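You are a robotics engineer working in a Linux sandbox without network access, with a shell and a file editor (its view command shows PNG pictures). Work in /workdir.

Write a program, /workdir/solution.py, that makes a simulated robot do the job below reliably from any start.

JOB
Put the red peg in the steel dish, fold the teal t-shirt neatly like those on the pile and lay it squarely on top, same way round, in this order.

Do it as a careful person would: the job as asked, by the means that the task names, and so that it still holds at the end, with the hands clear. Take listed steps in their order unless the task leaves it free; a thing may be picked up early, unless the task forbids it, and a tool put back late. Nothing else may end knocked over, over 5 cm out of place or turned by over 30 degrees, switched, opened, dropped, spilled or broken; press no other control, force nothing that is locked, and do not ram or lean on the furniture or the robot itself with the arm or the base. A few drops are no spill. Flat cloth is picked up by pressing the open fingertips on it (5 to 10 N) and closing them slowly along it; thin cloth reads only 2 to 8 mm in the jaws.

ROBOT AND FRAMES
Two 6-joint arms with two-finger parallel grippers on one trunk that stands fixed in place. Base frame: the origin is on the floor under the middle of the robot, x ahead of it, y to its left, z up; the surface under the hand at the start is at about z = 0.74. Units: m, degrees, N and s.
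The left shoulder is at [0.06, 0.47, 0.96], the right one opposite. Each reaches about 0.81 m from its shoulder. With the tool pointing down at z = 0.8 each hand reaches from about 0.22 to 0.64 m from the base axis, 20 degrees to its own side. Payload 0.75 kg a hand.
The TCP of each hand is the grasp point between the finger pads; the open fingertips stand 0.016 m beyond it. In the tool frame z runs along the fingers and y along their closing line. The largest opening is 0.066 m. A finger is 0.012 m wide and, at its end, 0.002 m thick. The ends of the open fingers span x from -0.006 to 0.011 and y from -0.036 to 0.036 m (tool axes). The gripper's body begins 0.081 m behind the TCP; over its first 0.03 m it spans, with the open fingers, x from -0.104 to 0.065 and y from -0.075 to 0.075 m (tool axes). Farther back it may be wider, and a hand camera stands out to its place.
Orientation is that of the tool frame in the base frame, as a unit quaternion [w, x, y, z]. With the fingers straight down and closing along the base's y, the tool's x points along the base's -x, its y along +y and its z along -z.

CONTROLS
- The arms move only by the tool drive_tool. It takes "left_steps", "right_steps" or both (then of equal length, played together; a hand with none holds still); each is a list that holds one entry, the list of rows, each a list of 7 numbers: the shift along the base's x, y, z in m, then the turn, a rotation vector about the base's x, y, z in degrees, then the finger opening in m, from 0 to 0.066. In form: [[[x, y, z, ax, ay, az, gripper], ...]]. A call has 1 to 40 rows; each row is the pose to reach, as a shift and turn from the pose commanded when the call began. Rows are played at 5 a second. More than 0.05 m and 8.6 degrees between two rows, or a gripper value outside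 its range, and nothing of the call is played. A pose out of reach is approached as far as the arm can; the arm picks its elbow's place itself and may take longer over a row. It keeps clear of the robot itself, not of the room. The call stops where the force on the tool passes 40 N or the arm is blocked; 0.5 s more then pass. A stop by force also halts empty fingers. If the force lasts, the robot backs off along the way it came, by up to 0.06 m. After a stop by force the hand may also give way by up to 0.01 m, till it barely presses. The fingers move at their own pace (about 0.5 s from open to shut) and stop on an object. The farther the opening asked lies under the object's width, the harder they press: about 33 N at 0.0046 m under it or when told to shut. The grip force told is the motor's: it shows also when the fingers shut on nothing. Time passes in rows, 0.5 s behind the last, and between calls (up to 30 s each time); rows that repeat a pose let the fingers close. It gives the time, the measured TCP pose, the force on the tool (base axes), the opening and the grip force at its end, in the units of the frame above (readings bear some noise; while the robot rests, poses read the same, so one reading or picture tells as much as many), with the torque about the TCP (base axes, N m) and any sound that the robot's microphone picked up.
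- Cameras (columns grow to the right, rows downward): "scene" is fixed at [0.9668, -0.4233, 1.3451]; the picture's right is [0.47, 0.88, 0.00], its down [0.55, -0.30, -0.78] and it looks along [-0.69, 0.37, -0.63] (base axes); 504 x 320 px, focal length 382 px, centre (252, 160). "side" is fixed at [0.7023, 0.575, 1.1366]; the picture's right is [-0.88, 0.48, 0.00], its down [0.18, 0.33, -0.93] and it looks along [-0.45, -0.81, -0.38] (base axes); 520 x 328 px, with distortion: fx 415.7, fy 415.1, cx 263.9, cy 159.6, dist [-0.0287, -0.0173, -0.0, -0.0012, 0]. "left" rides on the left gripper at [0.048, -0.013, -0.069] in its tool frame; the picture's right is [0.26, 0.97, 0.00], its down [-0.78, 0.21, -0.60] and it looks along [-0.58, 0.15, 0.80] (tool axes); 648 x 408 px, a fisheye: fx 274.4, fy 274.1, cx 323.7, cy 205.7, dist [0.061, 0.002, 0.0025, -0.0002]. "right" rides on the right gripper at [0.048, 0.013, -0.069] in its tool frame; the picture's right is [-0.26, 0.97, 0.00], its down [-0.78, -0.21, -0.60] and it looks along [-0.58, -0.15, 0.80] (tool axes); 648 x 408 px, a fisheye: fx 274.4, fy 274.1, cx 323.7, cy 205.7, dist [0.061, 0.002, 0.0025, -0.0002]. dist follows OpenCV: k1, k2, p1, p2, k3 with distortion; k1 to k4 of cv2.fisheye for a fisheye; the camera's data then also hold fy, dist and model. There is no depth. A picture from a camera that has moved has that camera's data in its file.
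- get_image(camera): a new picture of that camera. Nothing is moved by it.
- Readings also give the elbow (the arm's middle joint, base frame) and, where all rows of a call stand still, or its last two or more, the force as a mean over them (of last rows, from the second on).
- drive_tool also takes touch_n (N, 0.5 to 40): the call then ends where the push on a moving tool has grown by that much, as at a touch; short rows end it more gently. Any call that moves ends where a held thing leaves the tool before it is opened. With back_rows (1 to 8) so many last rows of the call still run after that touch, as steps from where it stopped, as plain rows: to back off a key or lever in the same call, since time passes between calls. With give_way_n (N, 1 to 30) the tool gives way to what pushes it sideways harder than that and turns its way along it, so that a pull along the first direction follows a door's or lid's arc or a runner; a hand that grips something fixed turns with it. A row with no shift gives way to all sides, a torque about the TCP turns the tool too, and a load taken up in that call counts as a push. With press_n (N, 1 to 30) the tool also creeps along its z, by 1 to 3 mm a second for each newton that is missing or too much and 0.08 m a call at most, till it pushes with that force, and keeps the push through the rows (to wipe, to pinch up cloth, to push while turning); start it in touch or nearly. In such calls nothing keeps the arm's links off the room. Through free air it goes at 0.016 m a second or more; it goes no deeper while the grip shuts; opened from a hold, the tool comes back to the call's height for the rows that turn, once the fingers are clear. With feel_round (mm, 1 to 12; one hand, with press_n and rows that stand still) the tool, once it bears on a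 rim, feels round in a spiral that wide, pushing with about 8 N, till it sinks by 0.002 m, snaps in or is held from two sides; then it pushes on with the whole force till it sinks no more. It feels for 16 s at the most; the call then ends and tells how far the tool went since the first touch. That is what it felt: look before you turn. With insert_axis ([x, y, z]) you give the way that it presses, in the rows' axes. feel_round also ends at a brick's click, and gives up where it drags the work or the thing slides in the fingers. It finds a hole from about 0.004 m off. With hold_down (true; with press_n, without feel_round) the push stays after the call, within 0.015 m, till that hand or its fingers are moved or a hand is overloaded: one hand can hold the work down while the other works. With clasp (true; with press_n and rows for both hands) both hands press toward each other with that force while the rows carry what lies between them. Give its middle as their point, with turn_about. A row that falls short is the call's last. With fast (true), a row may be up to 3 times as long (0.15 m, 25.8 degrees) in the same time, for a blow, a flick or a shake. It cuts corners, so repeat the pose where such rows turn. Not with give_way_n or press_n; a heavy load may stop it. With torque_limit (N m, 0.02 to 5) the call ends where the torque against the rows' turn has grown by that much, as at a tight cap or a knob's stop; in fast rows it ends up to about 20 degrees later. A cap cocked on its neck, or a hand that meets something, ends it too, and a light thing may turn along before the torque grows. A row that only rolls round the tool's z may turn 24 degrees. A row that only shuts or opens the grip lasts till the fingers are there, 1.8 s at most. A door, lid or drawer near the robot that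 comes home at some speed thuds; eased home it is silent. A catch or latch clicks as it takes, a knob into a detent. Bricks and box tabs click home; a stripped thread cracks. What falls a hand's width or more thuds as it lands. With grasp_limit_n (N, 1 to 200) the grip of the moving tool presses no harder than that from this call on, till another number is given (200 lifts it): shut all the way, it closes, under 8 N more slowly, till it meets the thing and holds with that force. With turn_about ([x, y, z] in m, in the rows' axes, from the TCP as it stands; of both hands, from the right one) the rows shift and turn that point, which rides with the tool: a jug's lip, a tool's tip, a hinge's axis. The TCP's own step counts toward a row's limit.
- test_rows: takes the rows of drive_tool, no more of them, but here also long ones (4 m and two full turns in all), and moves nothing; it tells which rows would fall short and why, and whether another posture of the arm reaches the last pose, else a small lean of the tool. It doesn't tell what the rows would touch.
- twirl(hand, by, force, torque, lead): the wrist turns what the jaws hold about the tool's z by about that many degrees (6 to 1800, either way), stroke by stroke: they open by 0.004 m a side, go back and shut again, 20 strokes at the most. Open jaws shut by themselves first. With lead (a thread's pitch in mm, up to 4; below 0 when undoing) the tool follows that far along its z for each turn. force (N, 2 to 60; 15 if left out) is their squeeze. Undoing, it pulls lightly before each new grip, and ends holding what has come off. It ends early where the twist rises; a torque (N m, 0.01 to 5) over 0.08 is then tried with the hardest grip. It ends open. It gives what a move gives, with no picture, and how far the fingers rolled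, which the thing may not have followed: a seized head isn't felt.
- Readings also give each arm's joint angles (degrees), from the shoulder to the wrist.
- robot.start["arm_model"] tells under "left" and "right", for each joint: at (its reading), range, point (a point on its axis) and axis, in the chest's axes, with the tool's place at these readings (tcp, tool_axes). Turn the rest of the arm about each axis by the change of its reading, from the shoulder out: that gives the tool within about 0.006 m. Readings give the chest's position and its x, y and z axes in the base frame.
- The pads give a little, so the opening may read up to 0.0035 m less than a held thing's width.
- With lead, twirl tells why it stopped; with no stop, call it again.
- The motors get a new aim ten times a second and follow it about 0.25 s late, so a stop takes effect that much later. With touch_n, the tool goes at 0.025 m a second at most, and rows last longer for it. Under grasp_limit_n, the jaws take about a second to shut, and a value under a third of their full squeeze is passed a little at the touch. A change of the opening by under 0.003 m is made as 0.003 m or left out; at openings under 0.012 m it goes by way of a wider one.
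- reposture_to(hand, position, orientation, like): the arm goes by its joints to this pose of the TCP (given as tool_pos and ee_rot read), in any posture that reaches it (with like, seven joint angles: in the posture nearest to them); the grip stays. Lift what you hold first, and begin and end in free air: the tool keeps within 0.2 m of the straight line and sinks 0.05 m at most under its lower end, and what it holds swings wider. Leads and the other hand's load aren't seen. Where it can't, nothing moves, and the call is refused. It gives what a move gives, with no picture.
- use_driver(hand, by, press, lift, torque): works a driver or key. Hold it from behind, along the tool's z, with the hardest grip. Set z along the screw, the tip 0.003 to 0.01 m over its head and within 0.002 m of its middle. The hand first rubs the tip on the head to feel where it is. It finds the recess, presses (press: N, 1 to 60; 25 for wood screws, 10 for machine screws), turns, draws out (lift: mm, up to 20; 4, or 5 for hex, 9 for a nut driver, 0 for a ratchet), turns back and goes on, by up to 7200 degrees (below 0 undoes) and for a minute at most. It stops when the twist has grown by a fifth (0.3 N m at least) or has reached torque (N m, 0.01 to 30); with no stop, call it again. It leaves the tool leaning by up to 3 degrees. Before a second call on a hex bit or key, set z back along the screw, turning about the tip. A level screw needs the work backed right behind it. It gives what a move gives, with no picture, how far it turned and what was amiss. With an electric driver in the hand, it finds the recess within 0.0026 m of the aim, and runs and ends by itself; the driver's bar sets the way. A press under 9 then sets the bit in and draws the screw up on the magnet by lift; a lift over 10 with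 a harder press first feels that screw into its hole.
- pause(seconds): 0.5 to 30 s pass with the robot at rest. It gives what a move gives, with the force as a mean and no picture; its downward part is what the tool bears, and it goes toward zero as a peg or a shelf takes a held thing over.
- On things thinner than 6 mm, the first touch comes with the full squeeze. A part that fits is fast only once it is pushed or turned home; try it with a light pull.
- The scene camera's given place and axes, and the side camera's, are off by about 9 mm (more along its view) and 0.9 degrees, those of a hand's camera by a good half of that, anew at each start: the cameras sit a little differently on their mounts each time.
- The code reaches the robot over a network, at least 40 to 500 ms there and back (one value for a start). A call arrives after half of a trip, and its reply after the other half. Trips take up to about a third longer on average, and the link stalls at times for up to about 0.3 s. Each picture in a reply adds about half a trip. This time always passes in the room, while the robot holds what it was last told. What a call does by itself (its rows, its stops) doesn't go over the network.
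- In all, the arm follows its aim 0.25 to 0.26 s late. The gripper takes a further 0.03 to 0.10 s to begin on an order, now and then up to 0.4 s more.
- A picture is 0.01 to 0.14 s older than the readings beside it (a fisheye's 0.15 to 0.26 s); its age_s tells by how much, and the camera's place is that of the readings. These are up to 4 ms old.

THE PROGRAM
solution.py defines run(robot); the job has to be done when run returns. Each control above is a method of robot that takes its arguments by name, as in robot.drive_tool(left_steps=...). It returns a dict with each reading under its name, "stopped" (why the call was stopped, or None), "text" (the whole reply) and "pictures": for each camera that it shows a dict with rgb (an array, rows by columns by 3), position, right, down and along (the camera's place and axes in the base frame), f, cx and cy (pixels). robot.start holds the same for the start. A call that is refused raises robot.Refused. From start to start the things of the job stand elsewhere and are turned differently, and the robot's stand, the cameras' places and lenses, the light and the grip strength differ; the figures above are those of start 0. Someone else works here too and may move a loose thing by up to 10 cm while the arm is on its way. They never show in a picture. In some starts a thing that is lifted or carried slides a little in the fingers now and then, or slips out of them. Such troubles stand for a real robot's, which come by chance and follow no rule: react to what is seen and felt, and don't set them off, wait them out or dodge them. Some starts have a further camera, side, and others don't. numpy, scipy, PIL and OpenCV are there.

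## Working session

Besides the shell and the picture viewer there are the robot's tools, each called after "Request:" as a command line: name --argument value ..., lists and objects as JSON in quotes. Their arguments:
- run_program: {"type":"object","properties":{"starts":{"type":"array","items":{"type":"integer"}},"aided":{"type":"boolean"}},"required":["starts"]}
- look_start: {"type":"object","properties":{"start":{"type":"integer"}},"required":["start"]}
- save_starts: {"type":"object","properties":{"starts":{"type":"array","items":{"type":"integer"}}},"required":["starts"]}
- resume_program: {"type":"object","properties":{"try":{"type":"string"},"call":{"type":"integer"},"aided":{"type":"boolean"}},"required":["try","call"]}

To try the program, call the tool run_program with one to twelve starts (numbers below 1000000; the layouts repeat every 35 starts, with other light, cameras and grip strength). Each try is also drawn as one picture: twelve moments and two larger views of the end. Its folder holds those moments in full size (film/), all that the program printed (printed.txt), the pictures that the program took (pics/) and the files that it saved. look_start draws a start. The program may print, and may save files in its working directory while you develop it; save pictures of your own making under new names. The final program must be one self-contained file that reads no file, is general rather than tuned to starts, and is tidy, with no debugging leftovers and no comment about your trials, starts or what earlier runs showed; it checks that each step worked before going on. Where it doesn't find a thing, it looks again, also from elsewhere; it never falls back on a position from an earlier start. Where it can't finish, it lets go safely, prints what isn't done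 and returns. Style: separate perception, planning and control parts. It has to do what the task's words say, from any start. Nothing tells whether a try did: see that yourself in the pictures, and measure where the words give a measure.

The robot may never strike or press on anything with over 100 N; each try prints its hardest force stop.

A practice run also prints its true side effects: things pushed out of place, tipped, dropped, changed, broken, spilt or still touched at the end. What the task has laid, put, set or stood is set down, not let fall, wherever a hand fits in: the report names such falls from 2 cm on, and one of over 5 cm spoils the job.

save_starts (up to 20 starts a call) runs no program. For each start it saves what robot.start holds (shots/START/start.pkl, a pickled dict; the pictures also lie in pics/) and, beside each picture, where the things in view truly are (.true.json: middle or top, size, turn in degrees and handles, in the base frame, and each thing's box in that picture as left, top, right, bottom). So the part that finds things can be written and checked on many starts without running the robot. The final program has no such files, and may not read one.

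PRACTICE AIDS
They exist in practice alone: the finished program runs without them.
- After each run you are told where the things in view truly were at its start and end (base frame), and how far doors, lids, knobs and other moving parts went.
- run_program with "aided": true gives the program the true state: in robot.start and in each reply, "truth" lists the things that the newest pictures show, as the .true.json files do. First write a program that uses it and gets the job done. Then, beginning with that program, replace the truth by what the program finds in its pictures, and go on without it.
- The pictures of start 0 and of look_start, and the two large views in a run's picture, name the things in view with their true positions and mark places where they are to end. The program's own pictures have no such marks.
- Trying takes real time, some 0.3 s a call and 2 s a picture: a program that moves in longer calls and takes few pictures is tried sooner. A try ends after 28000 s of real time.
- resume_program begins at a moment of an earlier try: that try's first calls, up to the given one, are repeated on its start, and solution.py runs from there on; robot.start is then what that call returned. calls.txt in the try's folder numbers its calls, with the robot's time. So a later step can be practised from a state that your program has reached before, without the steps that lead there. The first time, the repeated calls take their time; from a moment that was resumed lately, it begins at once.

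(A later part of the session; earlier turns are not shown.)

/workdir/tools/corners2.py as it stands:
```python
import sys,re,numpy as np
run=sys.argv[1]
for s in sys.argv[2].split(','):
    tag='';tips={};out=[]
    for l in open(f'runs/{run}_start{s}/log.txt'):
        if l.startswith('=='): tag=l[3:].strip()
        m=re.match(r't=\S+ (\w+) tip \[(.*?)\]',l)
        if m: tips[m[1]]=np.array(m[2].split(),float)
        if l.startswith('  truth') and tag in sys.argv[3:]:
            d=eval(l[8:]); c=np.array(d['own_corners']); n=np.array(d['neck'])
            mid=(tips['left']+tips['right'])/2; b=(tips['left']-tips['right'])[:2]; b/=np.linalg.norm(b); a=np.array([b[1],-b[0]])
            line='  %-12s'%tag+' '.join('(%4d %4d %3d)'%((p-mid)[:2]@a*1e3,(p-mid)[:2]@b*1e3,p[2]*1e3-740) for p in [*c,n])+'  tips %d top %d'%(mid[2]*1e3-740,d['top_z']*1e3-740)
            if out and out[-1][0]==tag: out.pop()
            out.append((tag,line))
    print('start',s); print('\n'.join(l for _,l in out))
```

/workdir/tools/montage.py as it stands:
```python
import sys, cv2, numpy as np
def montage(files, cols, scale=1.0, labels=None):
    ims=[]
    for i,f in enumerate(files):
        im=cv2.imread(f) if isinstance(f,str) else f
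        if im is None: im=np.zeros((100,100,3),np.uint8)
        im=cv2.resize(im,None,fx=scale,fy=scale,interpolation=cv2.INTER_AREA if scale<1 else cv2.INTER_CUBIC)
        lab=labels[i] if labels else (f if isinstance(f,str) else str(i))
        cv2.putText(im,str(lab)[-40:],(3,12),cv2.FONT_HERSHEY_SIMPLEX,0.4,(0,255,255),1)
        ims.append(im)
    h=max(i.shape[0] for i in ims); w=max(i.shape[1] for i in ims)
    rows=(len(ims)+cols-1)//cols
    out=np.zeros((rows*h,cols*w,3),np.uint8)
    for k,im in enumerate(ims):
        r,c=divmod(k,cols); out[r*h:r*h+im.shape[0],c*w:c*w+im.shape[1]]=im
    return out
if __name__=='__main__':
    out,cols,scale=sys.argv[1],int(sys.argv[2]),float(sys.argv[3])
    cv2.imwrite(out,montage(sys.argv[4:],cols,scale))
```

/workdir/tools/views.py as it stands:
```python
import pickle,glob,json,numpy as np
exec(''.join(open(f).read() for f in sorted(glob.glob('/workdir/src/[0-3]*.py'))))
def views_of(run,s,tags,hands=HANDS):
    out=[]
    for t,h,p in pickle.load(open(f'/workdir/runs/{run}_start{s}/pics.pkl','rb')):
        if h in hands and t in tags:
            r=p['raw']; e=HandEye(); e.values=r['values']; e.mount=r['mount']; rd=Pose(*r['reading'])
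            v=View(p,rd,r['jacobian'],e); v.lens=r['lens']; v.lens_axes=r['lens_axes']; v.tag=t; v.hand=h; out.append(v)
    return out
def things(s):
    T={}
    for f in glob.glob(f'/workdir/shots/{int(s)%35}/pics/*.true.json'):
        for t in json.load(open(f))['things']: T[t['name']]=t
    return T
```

```bash
cd /workdir && cat src/00_head.py src/11_things.py src/20_plan.py src/30_ctl.py
```

```text
"""Put the red peg in the steel dish, fold the teal t-shirt and lay it on the pile.

Parts: geometry, perception (pictures to outlines), planning (outlines to hand paths),
control (hand paths to robot calls) and the job itself, which checks each step.
"""
from collections import namedtuple

import cv2
import numpy as np
from scipy.ndimage import map_coordinates
from scipy.optimize import least_squares
from scipy.spatial.transform import Rotation

HANDS = ("left", "right")
SIDE = {"left": 1, "right": -1}
TABLE = 0.74
OPEN = 0.066


class GiveUp(Exception):
    """The job cannot be carried on."""


# ======================================================================================
# Geometry
# ======================================================================================

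Pose = namedtuple("Pose", "tcp axes opening")
FINGERTIP = np.array([0.0043, 0.0, 0.016])


def turn(rotation_vector):
    return Rotation.from_rotvec(rotation_vector, degrees=True).as_matrix()


def turn_between(start, end):
    return Rotation.from_matrix(end @ start.T).as_rotvec(degrees=True)


def heading(degrees):
    return np.array([np.cos(np.radians(degrees)), np.sin(np.radians(degrees))])


def bearing(vector):
    return np.degrees(np.arctan2(vector[1], vector[0]))


def wrap(degrees, period=360.0):
    return (degrees + period / 2) % period - period / 2


class Frame:
    """A place and a direction on the table: s runs along it and t to its left."""

    def __init__(self, origin, angle):
        self.origin = np.array(origin[:2], float)
        self.angle = float(angle)
        self.along = heading(angle)
        self.across = heading(angle + 90)

    def __call__(self, s, t):
        return self.origin + s * self.along + t * self.across

    def place(self, points):
        return self.origin + np.asarray(points) @ np.array([self.along, self.across])

    def local(self, points):
        return (np.asarray(points)[..., :2] - self.origin) @ np.array([self.along, self.across]).T

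    def moved(self, s, t, angle=0.0, pivot=(0.0, 0.0)):
        """This frame turned about one of its own points and shifted along its own axes."""
        centre = self(pivot[0] + s, pivot[1] + t)
        return Frame(centre - Frame((0, 0), self.angle + angle)(*pivot), self.angle + angle)


def rectangle(s0, s1, t0, t1):
    return np.array([(s0, t0), (s1, t0), (s1, t1), (s0, t1)])


def rounded_rectangle(length, width, radius):
    corners = rectangle(radius - length / 2, length / 2 - radius, radius - width / 2, width / 2 - radius)
    return np.array([corner + radius * heading(180 + 90 * i + angle)
                     for i, corner in enumerate(corners) for angle in range(0, 91, 30)])


def cut(polygon, start, end):
    """The part of a polygon to the left of the line through two points."""
    offset, line = polygon - start, np.subtract(end, start)
    side = line[0] * offset[:, 1] - line[1] * offset[:, 0]
    kept = []
    for a, b, side_a, side_b in zip(polygon, np.roll(polygon, -1, 0), side, np.roll(side, -1)):
        if side_a >= 0:
            kept.append(a)
        if side_a * side_b < 0:
            kept.append(a + (b - a) * side_a / (side_a - side_b))
    return np.array(kept) if len(kept) > 2 else polygon


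def outside_by(points, polygon):
    """Signed distance of points from an anticlockwise polygon, positive outside it."""
    edge = np.roll(polygon, -1, 0) - polygon
    offset = points[:, None] - polygon
    share = np.clip((offset * edge).sum(-1) / ((edge * edge).sum(-1) + 1e-12), 0, 1)
    gap = np.linalg.norm(offset - share[..., None] * edge, axis=-1).min(1)
    straddles = (offset[..., 1] >= 0) != (offset[..., 1] >= edge[:, 1])
    left_of = (edge[:, 0] * offset[..., 1] - edge[:, 1] * offset[..., 0]) * edge[:, 1] > 0
    return np.where((straddles & left_of).sum(1) % 2 == 1, -gap, gap)


class Chain:
    """An arm's kinematics, from the model that the robot gives."""

    JOINTS = [0, 1, 3, 4, 5, 6]

    def __init__(self, start, hand):
        model, chest = start["arm_model"][hand], np.array(start["chest position"])
        self.zero, self.limits, self.points, self.axes = (
            np.array(model[key], float)[self.JOINTS] for key in ("at", "range", "point", "axis"))
        self.points += chest
        self.axes /= np.linalg.norm(self.axes, axis=1, keepdims=True)
        self.tcp = np.array(model["tcp"]) + chest
        self.tool = Rotation.from_matrix(np.array(model["tool_axes"]).T).as_matrix()

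    def forward(self, joints):
        """The TCP, the tool's axes and their change (m and rad) for a radian of each joint."""
        rotation, shift, axes, points = np.eye(3), np.zeros(3), [], []
        for axis, point, step in zip(self.axes, self.points, turn(self.axes * (joints - self.zero)[:, None])):
            axes.append(rotation @ axis)
            points.append(rotation @ point + shift)
            shift = shift + rotation @ (point - step @ point)
            rotation = rotation @ step
        tcp = rotation @ self.tcp + shift
        return tcp, rotation @ self.tool, np.vstack([np.cross(axes, tcp - np.array(points)).T, np.array(axes).T])

    def inverse(self, pose, joints):
        """Joint angles near the given ones for a pose, and by how far they miss it."""
        weight = np.repeat([1.0, 0.2], 3)
        for _ in range(60):
            tcp, axes, jacobian = self.forward(joints)
            miss = np.r_[pose.tcp - tcp, np.radians(turn_between(axes, pose.axes))] * weight
            if np.linalg.norm(miss) < 1e-4:
                break
            jacobian = jacobian * weight[:, None]
            pull = jacobian.T @ miss
            free = np.where(pull > 0, joints < self.limits[:, 1], joints > self.limits[:, 0])
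            jacobian = jacobian * free
            damping = 1e-4 + 0.2 * np.linalg.norm(miss)
            step = np.degrees(np.linalg.solve(jacobian.T @ jacobian + damping * np.eye(6), jacobian.T @ miss))
            joints = np.clip(joints + step * min(1, 10 / np.abs(step).max()), *self.limits.T)
        return joints, np.linalg.norm(miss)


def nudged(pose, change):
    """A pose changed by a shift (m) and a turn (rad)."""
    return Pose(pose.tcp + change[:3], turn(np.degrees(change[3:])) @ pose.axes, pose.opening)


def raised(pose, height):
    return pose._replace(tcp=pose.tcp + [0, 0, height])


def blend(a, b, share):
    return Pose(a.tcp + share * (b.tcp - a.tcp), turn(share * turn_between(a.axes, b.axes)) @ a.axes,
                a.opening + share * (b.opening - a.opening))


PEG_LENGTH, PEG_HEIGHT = 0.08, 0.016
DISH_RIM = rounded_rectangle(0.127, 0.097, 0.02)
DISH_HEIGHT = 0.027


def find_peg(views, pile, near=None, floor=TABLE):
    """The frame of a red blob of the peg's size that is no part of a larger thing, or None."""
    plan = Plan(cell=0.002) if near is None else plan_round(near, 0.18, 0.0015)
    z = floor + PEG_HEIGHT / 2
    red = plan.votes(views, [view.red() for view in views], z) > 0.05
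    warm = plan.votes(views, [view.warm() for view in views], z) > 0.05
    count, labels = cv2.connectedComponents(cv2.morphologyEx(red.astype(np.uint8), cv2.MORPH_CLOSE, plan.disc(0.008)))
    found = []
    for label in range(1, count):
        blob = (labels == label).astype(np.uint8)
        points = plan.points[blob > 0]
        if len(points) * plan.cell ** 2 < 0.0004:
            continue
        frame = Frame(points.mean(0), bearing(np.linalg.svd(points - points.mean(0), full_matrices=False)[2][0]))
        low, high = np.percentile(frame.local(points), (1, 99), axis=0)
        length, width = high - low
        crowd = warm[cv2.dilate(blob, plan.disc(0.018)) > cv2.dilate(blob, plan.disc(0.008))].mean()
        on_pile = outside_by(pile.shirt.frame.local(frame.origin[None]), pile.shirt.outline)[0] < 0.012
        if 0.05 < length < 0.11 and width < 0.035 and crowd < 0.25 and not on_pile:
            away = 0 if near is None else np.linalg.norm(frame.origin - near)
            found.append((abs(length - PEG_LENGTH) + 0.2 * crowd + 0.2 * away, frame.moved(*(low + high) / 2)))
    return min(found, key=lambda pair: pair[0])[1] if found else None


def find_dish(views, near=None):
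    """The frame of the steel dish, by its gleaming rim, or None."""
    plan = Plan(cell=0.003) if near is None else plan_round(near, 0.2, 0.0015)
    z = TABLE + DISH_HEIGHT
    seen = plan.votes(views, [view.clear for view in views], z)
    gleam = cv2.GaussianBlur(plan.votes(views, [view.glints() for view in views], z) + seen, (0, 0), 1.0) / 2
    frame, score = plan.best(lambda angle: mean_under(plan.stamp(DISH_RIM, angle, 0.003), gleam)
                             - mean_under(plan.stamp(DISH_RIM * 1.3, angle, 0.006), gleam), range(0, 180, 4))
    log('  dish score', round(score, 2))  #DEV
    return frame if score > 0.15 else None


def lies_in(peg, dish):
    ends = peg.place([(-PEG_LENGTH / 2, 0), (PEG_LENGTH / 2, 0)])
    return outside_by(dish.local(ends), DISH_RIM).max() < 0


class Pile:
    """The pile's top shirt, as a folded garment, the level that it offers and whether the teal one lies on it."""

    def __init__(self, shirt, top, covered=False):
        self.shirt, self.top, self.covered = shirt, top, covered

    def at(self, middle):
        frame = middle.moved(*-self.shirt.frame.local(self.shirt.middle.origin))
        return Pile(self.shirt.but(frame), self.top, self.covered)


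def seams(views, frame, z):
    """How strongly thin dark lines, as of a collar, show in a patch round a frame."""
    points = lifted(Plan(frame, (-0.025, 0.025), (-0.05, 0.05), 0.002).points, z)
    depths = []
    for view in views:
        green, seen = view.sample(view.colour[..., 1], points)
        if seen.all():
            light = cv2.GaussianBlur(np.log(green + 10), (0, 0), 1.0)
            depths.append(np.mean(cv2.morphologyEx(light, cv2.MORPH_BLACKHAT, np.ones((13, 13))) ** 2))
    return np.mean(depths) if depths else np.nan


def find_pile(views, scale, known=None):
    """Find the pile and measure its shirts, or find a known pile again; None if it is not seen."""
    covered = known is not None and known.covered
    masks = [view.stack() if covered else view.warm() for view in views]
    shirt = Garment(None, scale).folded(0.19 * scale, 0.23 * scale) if known is None else known.shirt
    height = 0.06 if known is None else known.top - TABLE
    plan = Plan()
    angles = range(-180, 180, 4) if known is None else shirt.frame.angle + np.arange(-32, 33, 4)
    guess = plan.best_match(plan.votes(views, masks, TABLE + height - 0.01), shirt.outline, angles)
    middle = (shirt.length - shirt.folded_length / 2, 0)
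    if known is None:
        front, back = (seams(views, guess.moved(middle[0] + s, 0), TABLE + height) for s in (0.055, -0.055))
        log('  seams', round(front * 1e3, 2), round(back * 1e3, 2))  #DEV
        if not max(front, back) > 2 * min(back, front):
            return None
        guess = guess.moved(0, 0, 0 if front > back else 180, middle)
    borders = []
    for view, mask in zip(views, masks):
        rays = view.border(mask, 600)
        rays = rays[outside_by(guess.local(on_level(*view.cast(rays), TABLE + height / 2)), shirt.outline) < 0.06]
        borders.append(rays[::max(1, len(rays) // 120)])
    if sum(map(len, borders)) < 40:
        return None

    def adopt(x):
        sized = shirt.folded(shirt.width + x[3], shirt.folded_length + x[4])
        return Pile(sized.but(guess.moved(*x[:3], middle)), TABLE + height + x[5], covered)

    def errors(x):
        pile = adopt(x)
        return np.concatenate([misses(view, rays, pile.shirt.frame, pile.shirt.outline, pile.top - TABLE)
                               for view, rays in zip(views, borders)])

    spreads = [0.03, 0.03, 8] + ([0.01, 0.01, 0.006] if known is None else [0.001] * 3)
    x = fit(errors, spreads, (10, 4))
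    log('  pile q', round(np.mean(1 / (1 + (errors(x) / (8 if covered else 3)) ** 2)), 2))  #DEV
    return adopt(x) if np.mean(1 / (1 + (errors(x) / (8 if covered else 3)) ** 2)) > 0.4 else None


def overhang(view, pile):
    """By how far the shirt that is being laid stands out over the pile's right edge, near its collar."""
    plan = Plan(pile.shirt.middle, (0.03, 0.085), (-0.15, -0.04), 0.002)
    teal, seen = view.sample(view.teal(), lifted(plan.points, pile.top + 0.008))
    edge = [t[hit].min() for t, hit in zip(plan.local[..., 1], teal & seen) if hit.any()]
    return -np.median(edge) - pile.shirt.width / 2 if edge else None

# ======================================================================================
# Planning
# ======================================================================================

SHOULDERS = {"left": np.array([0.06, 0.47, 0.96]), "right": np.array([0.06, -0.47, 0.96])}
# The arm's links, its elbow's lowest place from the shoulder (out, up) and the front edge of the base (x, z).
FOREARM, STRETCH, HAND_LENGTH = 0.299, 0.58, 0.194
LOW_ELBOW = (0.284, 0.115)
BASE_EDGE = (0.168, 0.905)
COLUMN_ROOM = 0.175
GRIPPER_BODY = np.array([(x, side * y, z) for x, y in ((-0.104, 0.04), (-0.03, 0.075), (0.065, 0.075))
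                         for side in (-1, 1) for z in (-0.081, -0.111)])


def overreach(hand, pose):
    """By how far a pose lies beyond the arm's easy reach."""
    wrist = pose.tcp - HAND_LENGTH * pose.axes[:, 2] - SHOULDERS[hand]
    drop = max(LOW_ELBOW[1] - wrist[2] + 0.012, 0)
    return max(np.linalg.norm(wrist) - STRETCH, np.hypot(np.hypot(*wrist[:2]) - LOW_ELBOW[0], drop) - FOREARM)


def meets_base(pose):
    corners = pose.tcp + GRIPPER_BODY @ pose.axes.T
    wrist = pose.tcp - HAND_LENGTH * pose.axes[:, 2]
    return (((corners[:, 0] < BASE_EDGE[0]) & (corners[:, 2] < BASE_EDGE[1])).any()
            or min(np.hypot(*(wrist - shoulder)[:2]) for shoulder in SHOULDERS.values()) < COLUMN_ROOM)


def tip_pose(spot, height, axes, opening):
    """The pose with the fingertips over a spot and the lowest of them so high above the table."""
    rise = 0.005 * abs(axes[2, 0]) + opening / 2 * abs(axes[2, 1])
    return Pose(np.r_[spot, TABLE + height + rise] - axes @ FINGERTIP, axes, opening)


def tool_axes(yaw, tilt=0.0, lean=0.0):
    """Fingers down, with the camera facing yaw; tilt swings them that way and lean to the left of it."""
    return Rotation.from_euler("ZYX", [yaw, -tilt, lean], degrees=True).as_matrix() @ np.diag([-1.0, 1.0, -1.0])


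def hand_pose(spot, height, yaw, tilt=0.0, lean=0.0, opening=OPEN):
    return tip_pose(spot, height, tool_axes(yaw, tilt, lean), opening)


def reaching_pose(hand, spot, height, axes, opening=0.0):
    """Like tip_pose, but slanted as far as is needed to reach the spot or to keep off the base.

    Where more slant would take the gripper's body down to the table, it stays short of the spot.
    """
    away = heading(bearing(spot - SHOULDERS[hand][:2]))
    pose = tip_pose(spot, height, axes, opening)
    for _ in range(70):
        if overreach(hand, pose) > 0 and pose.tcp[2] + (GRIPPER_BODY @ pose.axes[2]).min() < TABLE + 0.045:
< truncated lines 334-370 >
...et for how a pressing hand drifts outward, creeps along its fingers and lags by friction."""
    tips = np.array([pose.tcp[:2] for pose in path])
    steps = np.diff(tips, axis=0, prepend=tips[:1])
    offsets = []
    for pose, tip, step in zip(path, tips, steps):
        reach = tip - SHOULDERS[hand][:2]
        offsets.append(0.004 * step / (np.linalg.norm(step) + 0.0005) - 0.016 * reach
                       - 0.065 * (reach @ reach) * pose.axes[:2, 2])
    return [pose._replace(tcp=pose.tcp + np.r_[offset, 0]) for pose, offset in zip(path, offsets)]


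def slide_paths(start, end, spots, yaws, height, splay=0.0):
    """Paths of fingertips that press on cloth and take it from one frame to another."""
    pivot = np.mean(list(spots.values()), 0)
    angle = wrap(end.angle - start.angle)
    shift = start.local(end(*pivot)) - pivot
    shares = np.linspace(0, 1, 1 + int(max(2, np.linalg.norm(shift) / 0.02, abs(angle) / 5.5)))
    frames = [start.moved(*shift * share, angle * share, pivot) for share in shares]
    return {hand: [reaching_pose(hand, frame(*(spot + 0.02 * share * (spot - pivot))), height,
                                 tool_axes(yaws[hand] + angle * share, 0, -SIDE[hand] * splay))
                   for frame, share in zip(frames, shares)]
            for hand, spot in spots.items()}


def spots_abreast(shirt, direction):
    """Two spots well inside a folded shirt, in line with a direction on the table."""
    line = heading(direction - shirt.frame.angle)
    room = np.array([shirt.folded_length / 2 - 0.036, shirt.width / 2 - 0.03])
    arm = line * min(room / (np.abs(line) + 1e-6))
    return {hand: shirt.frame.local(shirt.middle.origin) + SIDE[hand] * arm for hand in HANDS}


def push_path(pile, goal, tilts, room):
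    """Where the open fingers come down beside a pile, and their path that takes it sideways to a goal."""
    start = pile.shirt.middle
    side = np.sign(start.local(goal.origin)[1])
    contact = -side * (pile.shirt.width / 2 + 0.010)
    shares = np.linspace(0, 1, 2 + int(np.linalg.norm(goal.origin - start.origin) / 0.016))
    frames = [start.moved(*start.local(goal.origin) * share, wrap(goal.angle - start.angle) * share) for share in shares]
    # The fingertips stay close to the table, or they ride up the lowest shirt's rounded edge.
    path = [hand_pose(frame(0, contact), V.get('ph', 0.0), frame.angle + 90 * side, np.interp(i, (0, 5), tilts))
            for i, frame in enumerate(frames)]
    return path[0]._replace(tcp=path[0].tcp - (0.010 + room) * side * np.r_[start.across, 0]), path


class EdgeGrip:
    """A pinch across the cloth's edge: one finger pins the cloth, the other sweeps the edge against it.

    The camera faces along the edge, to the left (facing 1) or the right (-1) of the inward direction.
    """

    def __init__(self, hand, edge, inward, facing, bite, tilt, lean, sweep):
        self.hand, self.inward, self.facing = hand, inward, facing
        self.tilt, self.lean, self.opening = tilt, lean, min(bite + sweep, OPEN)
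        self.spot = edge + bite * heading(inward)
        while 0 <= self.tilt < 24 and overreach(hand, self.at_edge(0.0)) > 0:
            self.tilt += 1

    def axes(self, tilt, lean, twist=0.0):
        """A positive lean points the fingers inward."""
        return tool_axes(self.inward + twist + 90 * self.facing, tilt, -self.facing * lean)

    def at_edge(self, height, shut=0.0):
        opening = self.opening * (1 - shut)
        return tip_pose(self.spot - opening / 2 * heading(self.inward), height, self.axes(self.tilt, self.lean), opening)

    def carry(self, points, leans, twists=0.0, tilts=0.0):
        """Poses through points (x, y, height), the lean and the twist changing evenly between two values."""
        angles = (np.linspace(*np.broadcast_to(pair, 2), len(points)) for pair in (tilts, leans, twists))
        return [reaching_pose(self.hand, point[:2], point[2], self.axes(*angle))
                for point, *angle in zip(np.array(points), *angles)]


class Hold:
    """Both hands' grips on one edge of the cloth, moved as one."""

    def __init__(self, grips, tips, inward):
        self.grips, self.inward = grips, inward
        self.centre = (tips["left"] + tips["right"])[:2] / 2
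        self.half = np.linalg.norm(tips["left"][:2] - self.centre) + 0.005

    def carry(self, points, leans, twists, rolls=0.0):
        """Paths that take the middle through points; a positive roll (degrees) lifts the left hand."""
        turns, slopes = (np.linspace(*np.broadcast_to(pair, 2), len(points)) for pair in (twists, rolls))
        arms = self.half * np.c_[heading(self.inward - 90 + turns).T, np.radians(slopes)]
        return {hand: grip.carry(points + SIDE[hand] * arms, leans, twists, grip.tilt) for hand, grip in self.grips.items()}


def arch(start, end, rise, heights):
    """Points on half an ellipse from one spot to another."""
    angles = np.linspace(0, np.pi, 13)[1:]
    shares = (1 - np.cos(angles)) / 2
    lift = rise * np.linalg.norm(end - start) / 2 * np.sin(angles)
    return np.c_[start + shares[:, None] * (end - start), np.interp(shares, (0, 1), heights) + lift]


def descent(start, end, heights, sag):
    """Points from over one spot down to another, on a quarter ellipse or, with a sag of 1, on its chord."""
    shares = np.linspace(0, 1, 11)
    forward = np.sin(shares * np.pi / 2) * (1 - sag) + shares * sag
    down = (1 - np.cos(shares * np.pi / 2)) * (1 - sag) + shares * sag
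    return np.c_[start + forward[:, None] * (end - start), np.interp(down, (0, 1), heights)]


def release_path(hand, pose, direction, opening, comb):
    """Open a little, comb the cloth's edge flat along a direction and rise."""
    tip = pose.tcp + pose.axes @ FINGERTIP
    height = tip[2] - TABLE - 0.005 * abs(pose.axes[2, 0])
    steps = [(0, 0)] * 3 + [(comb * share, 0) for share in (1 / 3, 2 / 3, 1)] + [(comb, 0.025), (comb, 0.06)]
    return [reaching_pose(hand, tip[:2] + along * direction, height + up, pose.axes, opening) for along, up in steps]


# ======================================================================================
# Control
# ======================================================================================

class Arm:
    """One arm: where it is, where it is aimed, and what must be commanded to get it there."""

    # The joints trail their command by about this much (degrees), as their friction holds them back.
    LAG = np.array([0.25, 1.1, 0.9, 0.7, 0.6, 0.5])
    # A pressing hand stays behind its command by this much (m) times the square of its reach (m).
    GIVE = 0.065
    # A free hand sags by this much (m) times the square of its reach (m).
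    SAG = 0.05

    def __init__(self, hand, start):
        self.hand = hand
        self.chain = Chain(start, hand)
        self.eye = HandEye()
        self.read(start)
        self.lag = np.zeros(6)
        self.sent = self.reading
        self.stay()

    def read(self, reply):
        w, x, y, z = reply[self.hand + "_ee_rot"]
        self.reading = Pose(np.array(reply[self.hand + "_tool_pos"], float),
                            Rotation.from_quat([x, y, z, w]).as_matrix(),
                            float(np.clip(reply[self.hand + "_width"], 0, OPEN)))
        self.joints = np.array(reply[self.hand + "_joint angles"], float)[Chain.JOINTS]
        self.jacobian = self.chain.forward(self.joints)[2]
        self.force = np.array(reply[self.hand + "_wrist_force"])  #DEV

    @property
    def pose(self):
        return nudged(self.reading, self.eye.error(self.jacobian))

    @property
    def tip(self):
        pose = self.pose
        return pose.tcp + pose.axes @ FINGERTIP

    def stay(self, opening=None):
        """Aim at where the hand is."""
        self.aim = self.pose._replace(opening=self.reading.opening if opening is None else opening)
        self.aim_joints, self.aim_jacobian = self.joints, self.jacobian

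    def command_for(self, pose):
        """Aim at the next pose; gives the command that makes up for the arm's errors and friction."""
        told = nudged(pose, -self.eye.error(self.aim_jacobian))
        joints = self.chain.inverse(told, self.aim_joints)[0]
        self.lag = np.clip(self.lag + 2 * (joints - self.aim_joints), -self.LAG, self.LAG)
        self.aim, self.aim_joints, self.aim_jacobian = pose, joints, self.chain.forward(joints)[2]
        return nudged(pose, self.aim_jacobian @ np.radians(self.lag) - self.eye.error(self.aim_jacobian))

    def rows_for(self, poses):
        origin, reach, rows = self.sent, self.aim_jacobian[2, 1], []
        for pose in poses:
            command = self.command_for(pose)
            shift, twist = command.tcp - self.sent.tcp, turn_between(self.sent.axes, command.axes)
            shift *= min(1, 0.047 / (np.linalg.norm(shift) + 1e-9))
            twist *= min(1, 8.4 / (np.linalg.norm(twist) + 1e-9))
            self.sent = nudged(self.sent, np.r_[shift, np.radians(twist)])
            row = raised(self.sent, self.SAG * (self.aim_jacobian[2, 1] ** 2 - reach ** 2))
            rows.append(np.r_[row.tcp - origin.tcp, turn_between(origin.axes, row.axes), np.clip(pose.opening, 0, OPEN)].tolist())
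        return rows

    def learn(self, share):
        """Let later commands make up for a share of what the hand has missed its command by."""
        felt = nudged(self.reading, self.aim_jacobian @ np.radians(self.lag))
        miss = np.r_[felt.tcp - self.sent.tcp, np.radians(turn_between(self.sent.axes, felt.axes))]
        self.sent = nudged(self.sent, share * miss)

    def note_press(self):
        """Take in that pressing has carried the command on, beyond what the fingers touch."""
        along = self.sent.axes[:, 2]
        depth = self.GIVE * self.jacobian[2, 1] ** 2
        self.sent = self.sent._replace(tcp=self.sent.tcp + along * (depth - (self.sent.tcp - self.reading.tcp) @ along))


class Rig:
    """Both arms and their cameras."""

    def __init__(self, robot):
        self.robot = robot
        self.arms = {hand: Arm(hand, robot.start) for hand in HANDS}

    def __getitem__(self, hand):
        return self.arms[hand]

    def _note(self, reply):
        self.reply = reply
        for arm in self.arms.values():
            arm.read(reply)

    def view(self, hand, reply=None):
        reply = reply or self.robot.get_image(camera=hand)
        self.shown = reply  #DEV
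        arm = self[hand]
        return View(reply["pictures"][hand], arm.reading, arm.jacobian, arm.eye)

    def go(self, poses):
        """Take hands to poses through free air."""
        self.follow({hand: free_path(hand, self[hand].aim, pose) for hand, pose in poses.items()})

    def look(self, poses):
        """Take hands to poses and give what their cameras show there."""
        self.go(poses)
        return [self.view(hand) for hand in poses]

    def move(self, paths, step=0.043, twist=8.0, trust=0.6, **options):
        """Move hands together along lists of poses of equal length; tells whether they got through."""
        paths = {hand: [self[hand].aim] + (path if isinstance(path, list) else [path]) for hand, path in paths.items()}
        poses = {hand: [] for hand in paths}
        for legs in zip(*(zip(path, path[1:]) for path in paths.values())):
            count = int(np.ceil(max(1, *(np.linalg.norm(b.tcp - a.tcp) / step for a, b in legs),
                                    *(np.linalg.norm(turn_between(a.axes, b.axes)) / twist for a, b in legs)) - 1e-6))
            for hand, (a, b) in zip(paths, legs):
                poses[hand] += [blend(a, b, (k + 1) / count) for k in range(count)]
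        for first in range(0, len(poses[next(iter(poses))]), 40):
            steps = {hand + "_steps": [self[hand].rows_for(poses[hand][first:first + 40])] for hand in poses}
            self._note(self.robot.drive_tool(**steps, **options))
            halted = bool(self.reply["stopped"]) or "out of reach" in self.reply["text"]
            for hand in poses:
                if halted:
                    self[hand].stay(self[hand].aim.opening)
                    self[hand].learn(1.0)
                elif "press_n" in options:
                    self[hand].note_press()
                else:
                    self[hand].learn(trust)
            if halted:
                return False
        return True

    def progress(self, paths):
        """The index of the poses that the hands are nearest to."""
        return int(np.argmin(sum(np.linalg.norm([pose.tcp - self[hand].pose.tcp for pose in path], axis=1)
                                 for hand, path in paths.items())))

    def follow(self, paths, holding=False, **options):
        """Like move, but goes on after a stop. With holding, it ends with False where a hand comes to be empty."""
        for skip in (0, 1, 1, 1, 1):
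            through = self.move(paths, **options)
            if holding and not all(self.holds(hand) for hand in paths):
                return False
            if through:
                return True
            first = self.progress(paths) + skip
            paths = {hand: path[first:] or path[-1:] for hand, path in paths.items()}
        if any(np.linalg.norm(self[hand].pose.tcp - path[-1].tcp) > 0.04 for hand, path in paths.items()):
            raise GiveUp("an arm does not get through")
        return True

    def press_along(self, paths, force=7.0):
        """Come down to the paths' first poses, then follow the paths with a steady push."""
        self.move({hand: raised(path[0], 0.012) for hand, path in paths.items()})
        self.move({hand: path[0] for hand, path in paths.items()}, step=0.01, trust=0.0)
        return self.move({hand: [path[0]] + against_drift(hand, [path[0]] * 3 + path) for hand, path in paths.items()},
                         press_n=force)

    def rise(self, hands, height, opening=None):
        """Lift hands straight up, with the same opening or another."""
        aims = {hand: self[hand].aim if opening is None else self[hand].aim._replace(opening=opening) for hand in hands}
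        self.follow({hand: [raised(aim, height)] for hand, aim in aims.items()}, step=0.03, trust=0.9)

    def holds(self, hand, least=0.0008):
        """Whether the fingers are told to shut and something keeps them so far apart."""
        return self[hand].aim.opening < 0.001 and least < self[hand].reading.opening < 0.025

    def let_go(self):
        """Set down whatever is held, open and take the hands up."""
        loaded = [hand for hand in HANDS if self.holds(hand)]
        if loaded:
            self.move({hand: raised(self[hand].aim, TABLE + 0.008 - self[hand].tip[2]) for hand in loaded},
                      step=0.02, touch_n=12)
            self.move({hand: [self[hand].aim._replace(opening=0.025)] * 3 for hand in loaded})
        for hand in HANDS:
            if self[hand].tip[2] < TABLE + 0.15:
                self.move({hand: raised(self[hand].aim, TABLE + 0.16 - self[hand].tip[2])})
```

```bash
cd /workdir && python3 tools/result.py 024 12,13,14,15,16,17,18,19,20,21,22,23 4 1.25 "on pile"
```

```text
(no output)
```

View /workdir/viz/m1.png

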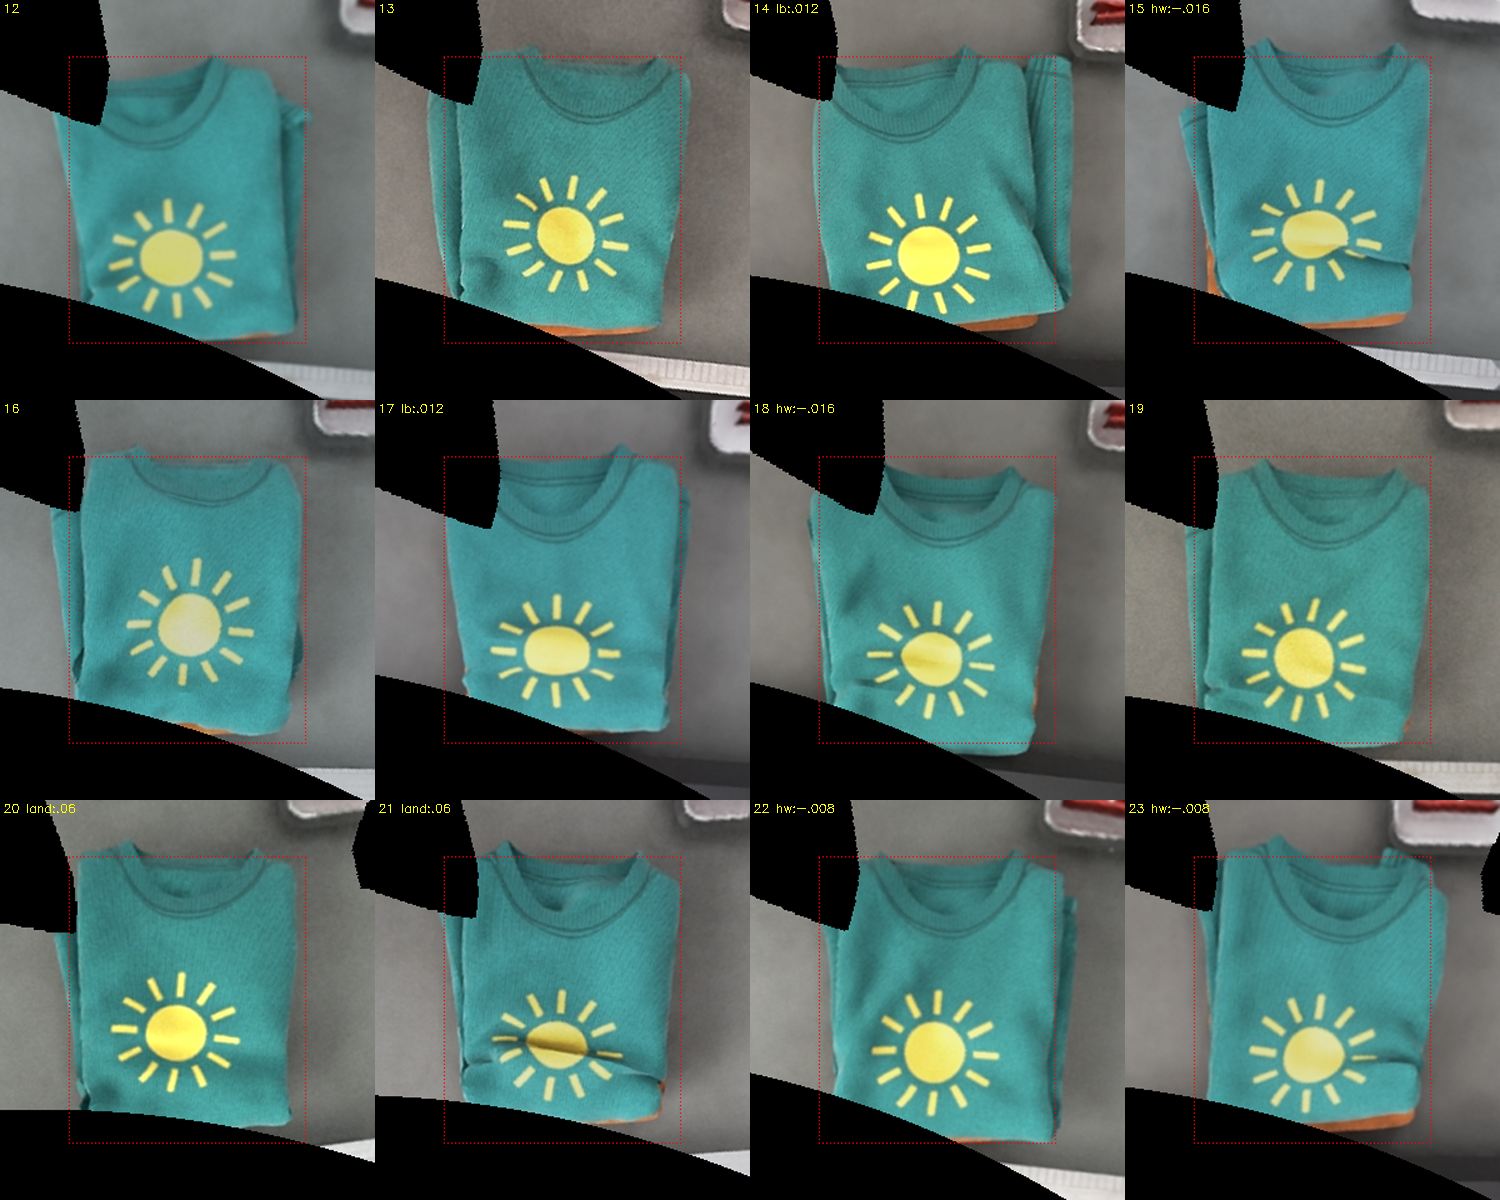

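```bash
cd /workdir && python3 tools/strip.py 024 12,13,14,15,16,17,18,19,20,21,22,23 6 0.9 0.18,0.48,0.13,0.762 bundle; python3 tools/corners2.py 024 12,13,14,15,16,17,18,19,20,21,22,23 "bundle pinch" hanging midlay laying
```

```text
start 12
  bundle pinch(-167   21   3) (-132  -79  14) ( -67   57  14) ( -86  -34  22) (-160   -3   2)  tips 9 top 39
  hanging     ( -17   26 113) ( -19  -69 140) ( -11   57 206) ( -10  -33 191) (   5    4 110)  tips 297 top 334
  midlay      ( 126   38  66) ( 123  -75  78) (  54   70  82) (  78  -39  79) ( 139   37  52)  tips 151 top 181
  laying      ( 154   41  69) ( 141  -75  89) (  78   74  76) ( 101  -39  71) ( 166   39  66)  tips 92 top 122
start 13
  bundle pinch(-158    8   4) (-165  -18   5) ( -80   62  11) ( -85  -76  21) (-166  -13   2)  tips 13 top 40
  hanging     (  -6   64 113) ( -11  -38 121) (  10   47 173) ( -29  -62 158) (  11  -38  98)  tips 296 top 328
  midlay      ( 126   86  39) ( 127  -52  60) (  83   49  74) ( 119  -59  74) ( 133  -31  35)  tips 150 top 186
  laying      ( 155  106  59) ( 159  -40  70) ( 101   61  74) ( 146  -45  76) ( 178  -13  54)  tips 91 top 117
start 14
  bundle pinch(-170   -3   2) (-175  -49   4) ( -67   58  10) ( -85  -57  15) (-154    6   2)  tips 16 top 39
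  hanging     ( -10    4 113) ( -23  -68 101) (  -1   65 201) ( -15  -45 181) (   2   19 109)  tips 295 top 314
  midlay      ( 120    8  63) ( 133  -81  35) (  52   62  85) (  64  -49  72) ( 130   20  53)  tips 146 top 173
  laying      ( 152   17  72) ( 174  -78  67) (  73   71  83) (  92  -40  68) ( 162   30  68)  tips 85 top 110
  midlay      ( 128    6  65) ( 136  -88  41) (  57   63  84) (  64  -48  72) ( 138   17  57)  tips 147 top 174
  laying      ( 153   17  73) ( 172  -85  70) (  73   71  80) (  93  -40  68) ( 164   29  68)  tips 86 top 109
start 15
  bundle pinch(-149   77  11) (-159  -22   4) ( -84   57  12) ( -79  -78  19) (-162  -14   2)  tips 11 top 47
  hanging     ( -18   47 124) ( -15  -45 130) (  -6   40 176) ( -36  -71 213) (   3  -39 108)  tips 298 top 334
  midlay      ( 117   43  59) ( 116  -49  65) (  85   34  77) (  48  -83  76) ( 126  -38  41)  tips 154 top 192
  laying      ( 142   60  67) ( 147  -33  72) ( 103   49  78) (  88  -76  64) ( 168  -20  62)  tips 93 top 121
  midlay      ( 123   35  63) ( 126  -53  68) (  89   38  76) (  88  -76  82) ( 140  -28  47)  tips 151 top 183
  laying      ( 145   46  67) ( 151  -45  74) ( 108   47  76) ( 111  -72  79) ( 167  -21  63)  tips 91 top 118
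start 16
  bundle pinch(-156   52   6) (-151  -59  10) ( -81   60   8) ( -90  -72  15) (-166   -6   2)  tips 14 top 44
  hanging     ( -21   58 122) ( -28  -62 152) (   1   42 180) ( -14  -68 188) (  17  -34 103)  tips 307 top 344
  midlay      ( 120   66  51) ( 108  -81  59) (  92   40  78) (  89  -62  77) ( 132  -22  21)  tips 155 top 191
  laying      ( 147   80  67) ( 146  -70  68) ( 110   52  84) ( 118  -53  76) ( 181   -6  48)  tips 92 top 116
start 17
  bundle pinch(-174    8   2) (-168  -24   4) ( -79   66   8) ( -79  -44  23) (-161    5   2)  tips 12 top 40
  hanging     ( -10    4 103) ( -16  -54 134) (   5   55 188) ( -13  -43 193) (  17  -12 112)  tips 301 top 340
  midlay      ( 131   18  64) ( 130  -59  63) (  69   65  80) (  71  -49  75) ( 140   15  61)  tips 142 top 172
  laying      ( 161   26  71) ( 158  -55  75) (  93   73  78) (  97  -43  72) ( 168   21  73)  tips 86 top 110
start 18
  bundle pinch(-144   10   5) (-152  -33   4) ( -82   63  12) ( -90  -27  22) (-165   -9   2)  tips 8 top 44
  hanging     ( -19   32 138) ( -26  -29 147) ( -10   61 193) ( -14  -23 189) (   0   -7 117)  tips 304 top 340
  midlay      ( 109   42  65) (  99  -31  72) (  70   64  81) (  71  -22  73) ( 131    4  40)  tips 153 top 183
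  laying      ( 133   56  66) ( 129  -21  67) (  89   72  78) ( 100  -14  71) ( 166   15  64)  tips 96 top 119
  midlay      ( 116   50  64) ( 113  -28  67) (  74   62  81) (  87  -22  71) ( 136    2  40)  tips 152 top 185
  laying      ( 135   70  66) ( 138  -14  69) (  87   73  78) ( 112   -9  71) ( 164   19  64)  tips 96 top 119
start 19
  bundle pinch(-139   30   8) (-157  -38   5) ( -66   57   9) ( -73  -77  17) (-156  -14   2)  tips 10 top 40
  hanging     ( -13   37 129) ( -12  -30 123) (   9   57 199) ( -16  -63 200) (   9   -7 108)  tips 297 top 325
  midlay      ( 123   29  66) ( 128  -57  66) (  68   48  77) (  70  -79  82) ( 139  -17  49)  tips 149 top 179
  laying      ( 152   40  68) ( 157  -52  72) (  92   53  76) (  97  -76  75) ( 173  -12  64)  tips 91 top 117
start 20
  bundle pinch(-148   31   9) (-135  -74   9) ( -87   42   7) ( -85  -88  21) (-170  -19   4)  tips 10 top 43
  hanging     ( -27   39 134) ( -21  -61 150) (  -1   44 184) ( -29  -71 201) (  -2  -20 102)  tips 300 top 332
  midlay      ( 110   37  67) ( 113  -58  67) (  70   44  79) (  78  -76  80) ( 130  -15  35)  tips 141 top 177
  laying      ( 134   50  67) ( 139  -47  68) (  91   54  79) ( 105  -67  76) ( 172   -3  57)  tips 84 top 111
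start 21
  bundle pinch(-177   17   2) (-176  -19   2) ( -77   60  11) ( -89  -33  21) (-163   -6   2)  tips 8 top 53
  hanging     ( -31   42 116) ( -31  -22 123) ( -17   57 203) ( -27  -30 214) ( -17   -9 121)  tips 298 top 332
  midlay      ( 122   38  58) ( 112  -16  67) (  54   49  75) (  35  -39  77) ( 126   -4  55)  tips 143 top 180
  laying      ( 155   49  67) ( 144  -13  67) (  82   57  75) (  66  -34  71) ( 154    1  65)  tips 89 top 116
start 22
  bundle pinch(-177   13   7) (-163  -37   4) ( -80   60   7) ( -73  -72  17) (-163   -4   2)  tips 11 top 39
  hanging     ( -14   44 101) ( -23  -50 113) (   6   63 181) ( -20  -65 199) (   7    0  93)  tips 291 top 316
  midlay      ( 135   50  65) ( 129  -72  53) (  78   54  78) (  58  -67  82) ( 146    2  46)  tips 149 top 177
  laying      ( 160   59  68) ( 160  -70  67) (  98   61  76) (  82  -62  72) ( 178    9  63)  tips 90 top 114
start 23
  bundle pinch(-186   -1   2) (-185  -36   2) ( -76   59  10) ( -75  -78  13) (-154  -12   2)  tips 16 top 36
  hanging     ( -11   -1  97) ( -12  -66 116) (   0   37 194) ( -28  -76 228) (  19  -50 124)  tips 309 top 336
  midlay      ( 140   28  52) ( 140  -70  60) (  66   42  79) (  44  -87  94) ( 135  -33  64)  tips 158 top 187
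  laying      ( 176   38  72) ( 175  -62  75) (  92   50  76) (  74  -81  74) ( 166  -25  74)  tips 91 top 113
  midlay      ( 145   17  52) ( 131  -81  40) (  75   32  80) (  58  -85  88) ( 133  -38  56)  tips 157 top 187
  laying      ( 178   29  72) ( 175  -75  70) (  98   41  76) (  87  -77  77) ( 165  -28  71)  tips 92 top 115
```

View /workdir/viz/m1.png

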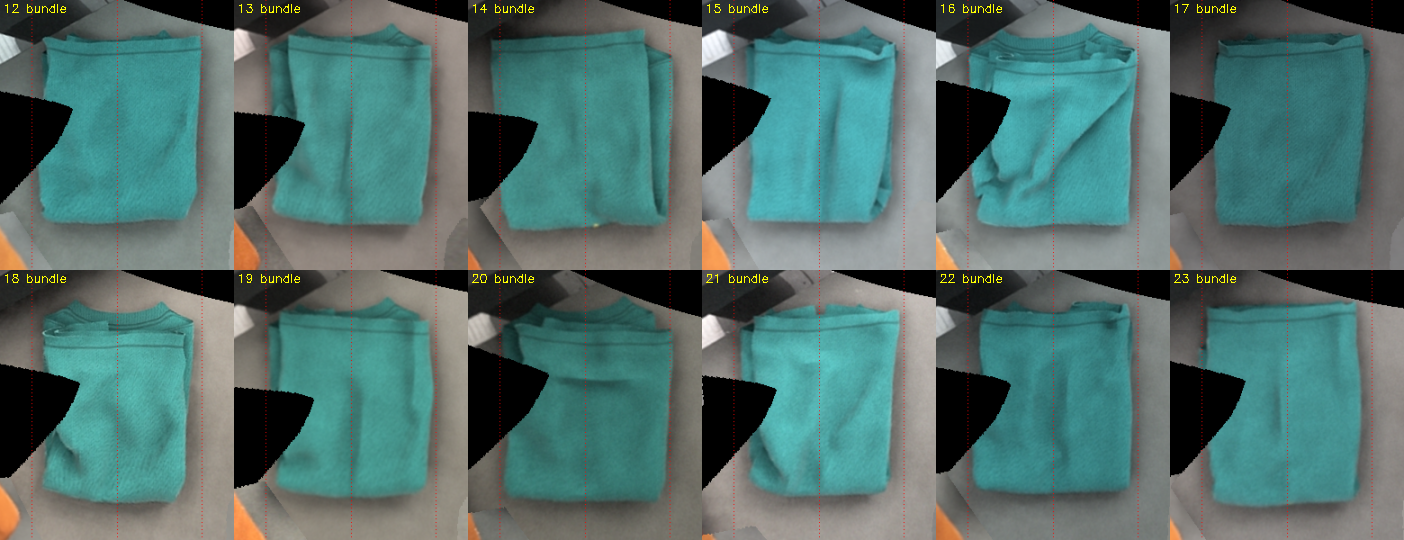

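```bash
cd /workdir && cat tools/raw.py tools/laytest.py tools/corners.py tools/halfgrip.py | head -150; python3 tools/raw.py 024 12,15,21,23 4 0.6 midlay:right midlay:left laying:right laying:left
```

```text
import sys,pickle; sys.path.insert(0,'tools')
from geo import *; from montage import montage
# raw.py run starts cols scale tag:cam[:i] ...
run,starts,cols,scale=sys.argv[1],sys.argv[2].split(','),int(sys.argv[3]),float(sys.argv[4]); ims=[];labs=[]
for s in starts:
    A=pickle.load(open(f'runs/{run}_start{s}/pics.pkl','rb'))
    for spec in sys.argv[5:]:
        t,cam,*i=spec.split(':'); L=[p for tag,k,p in A if tag==t and k==cam]; i=int(i[0]) if i else -1
        if not L or i>=len(L): ims.append(np.zeros((408,648,3),np.uint8)); labs.append(''); continue
        ims.append(cv2.resize(L[i]['rgb'][:,:,::-1],(648,408))); labs.append(f'{s} {t} {cam[0]}')
cv2.imwrite('viz/m1.png',montage(ims,cols,scale,labs))
import sys,re; sys.path.insert(0,'tools')
from views import *
from montage import montage
def log(*a): pass
run=sys.argv[1]; ims=[];labs=[]
for s in sys.argv[2].split(','):
    L=open(f'runs/{run}_start{s}/log.txt').read().split('\n')
    if '== laying' not in L: continue
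    i=L.index('== laying'); m=[re.search(r'pile \(\(\[(.*?)\], (\S+)\), array\((.*)\)\)',l) for l in L[:i] if 'THINGS' in l][-1]
    goal=Frame(eval(m[1]),float(m[2])); w,l,top=eval(m[3])
    V=views_of(run,s,('laying','on pile'))
    plan=Plan(goal,(-0.15,0.15),(-0.15,0.15),0.001)
    for v in [x for x in V if x.tag=='laying'][-2:]+V[-1:]:
        rgb,seen=v.sample(v.rgb,lifted(plan.points,top+0.008)); im=(rgb*seen[...,None])[::-1,::-1,::-1].astype(np.uint8).copy()
        im=np.clip(im*1.3,0,255).astype(np.uint8)
        for t in(-w/2,w/2): im[::3,int(150-t*1000)]=(0,0,255)
        for t in(-l/2,l/2): im[int(150-t*1000),::3]=(0,0,255)
        ims.append(im); labs.append(f'{s} {v.tag} {v.hand}')
cv2.imwrite('viz/m1.png',montage(ims,6,0.85,labs))
import sys,re,numpy as np
run=sys.argv[1]
for s in sys.argv[2].split(','):
    tag='';rows={}
    for l in open(f'runs/{run}_start{s}/log.txt'):
        if l.startswith('=='): tag=l[3:].strip()
        if l.startswith('  truth'):
            d=eval(l[8:]); rows[tag]=d
    print('start',s)
    for t in sys.argv[3:]:
        if t not in rows: continue
        d=rows[t]; c=np.array(d['own_corners']); m=np.array(d['centre']); n=np.array(d['neck'])
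        a=(n-m)[:2]; a/=np.linalg.norm(a); b=np.array([-a[1],a[0]])
        print('  %-12s'%t,' '.join('(%4d %4d %3d)'%((p-m)[:2]@a*1e3,(p-m)[:2]@b*1e3,p[2]*1e3-740) for p in [*c,n]),{k:v for k,v in d.items() if k not in('own_corners','centre','neck','yaw')} if 0 else '')
import sys,re,numpy as np
for run in sys.argv[1].split(','):
  for s in sys.argv[2].split(','):
    try: L=open(f'runs/{run}_start{s}/log.txt').read().split('\n')
    except Exception: continue
    if '== half lifted' not in L: continue
    e=L.index('== half lifted'); p=max(i for i in range(e) if L[i]=='== half pinch'); h=L.index('== half hover')
    m=re.match(r'\s*SHIRT \[(.*?)\] (\S+) (\{.*\})',[l for l in L[:h] if 'SHIRT' in l][-1]); o=np.array(m[1].split(),float); a=np.radians(float(m[2])); f=eval(m[3]); R=np.array([[np.cos(a),np.sin(a)],[-np.sin(a),np.cos(a)]])
    out=''
    for hand in('left','right'):
        loc=[l for l in L[h:p] if l.startswith('  local '+hand)][-1]; d=np.array(re.search(r'\[(.*?)\]',loc)[1].split(),float)/1e3
        T=[l for l in L[h:p] if f' {hand} tip' in l]; t=np.array(re.search(r'tip \[(.*?)\]',T[-1])[1].split(),float); t0=np.array(re.search(r'tip \[(.*?)\]',T[-2])[1].split(),float)
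        q=R@(t[:2]-o-d); q0=R@(t0[:2]-o-d); inset=(f[hand][0]-q[1])*(1 if hand=='left' else -1)
        wl=[l for l in L[p:e] if f' {hand} tip' in l][-1].split()[-1]
        out+=f' | {hand} s0 {q0[0]*1e3:3.0f} s {q[0]*1e3:3.0f} inset {inset*1e3:3.0f} z {t[2]*1e3-740:3.0f} w {float(T[-1].split()[-1])*1e3:.1f}>{float(wl)*1e3:.1f}'
    tr=[eval(l[8:]) for l in L[e:e+4] if l.startswith('  truth')]
    z=[round(c[2]*1e3-740) for c in tr[-1]['own_corners'][:2]] if tr else None
    print(run,s.rjust(2),out,'hem z',z,np.round([f['left'][0],f['right'][0]],3))
```

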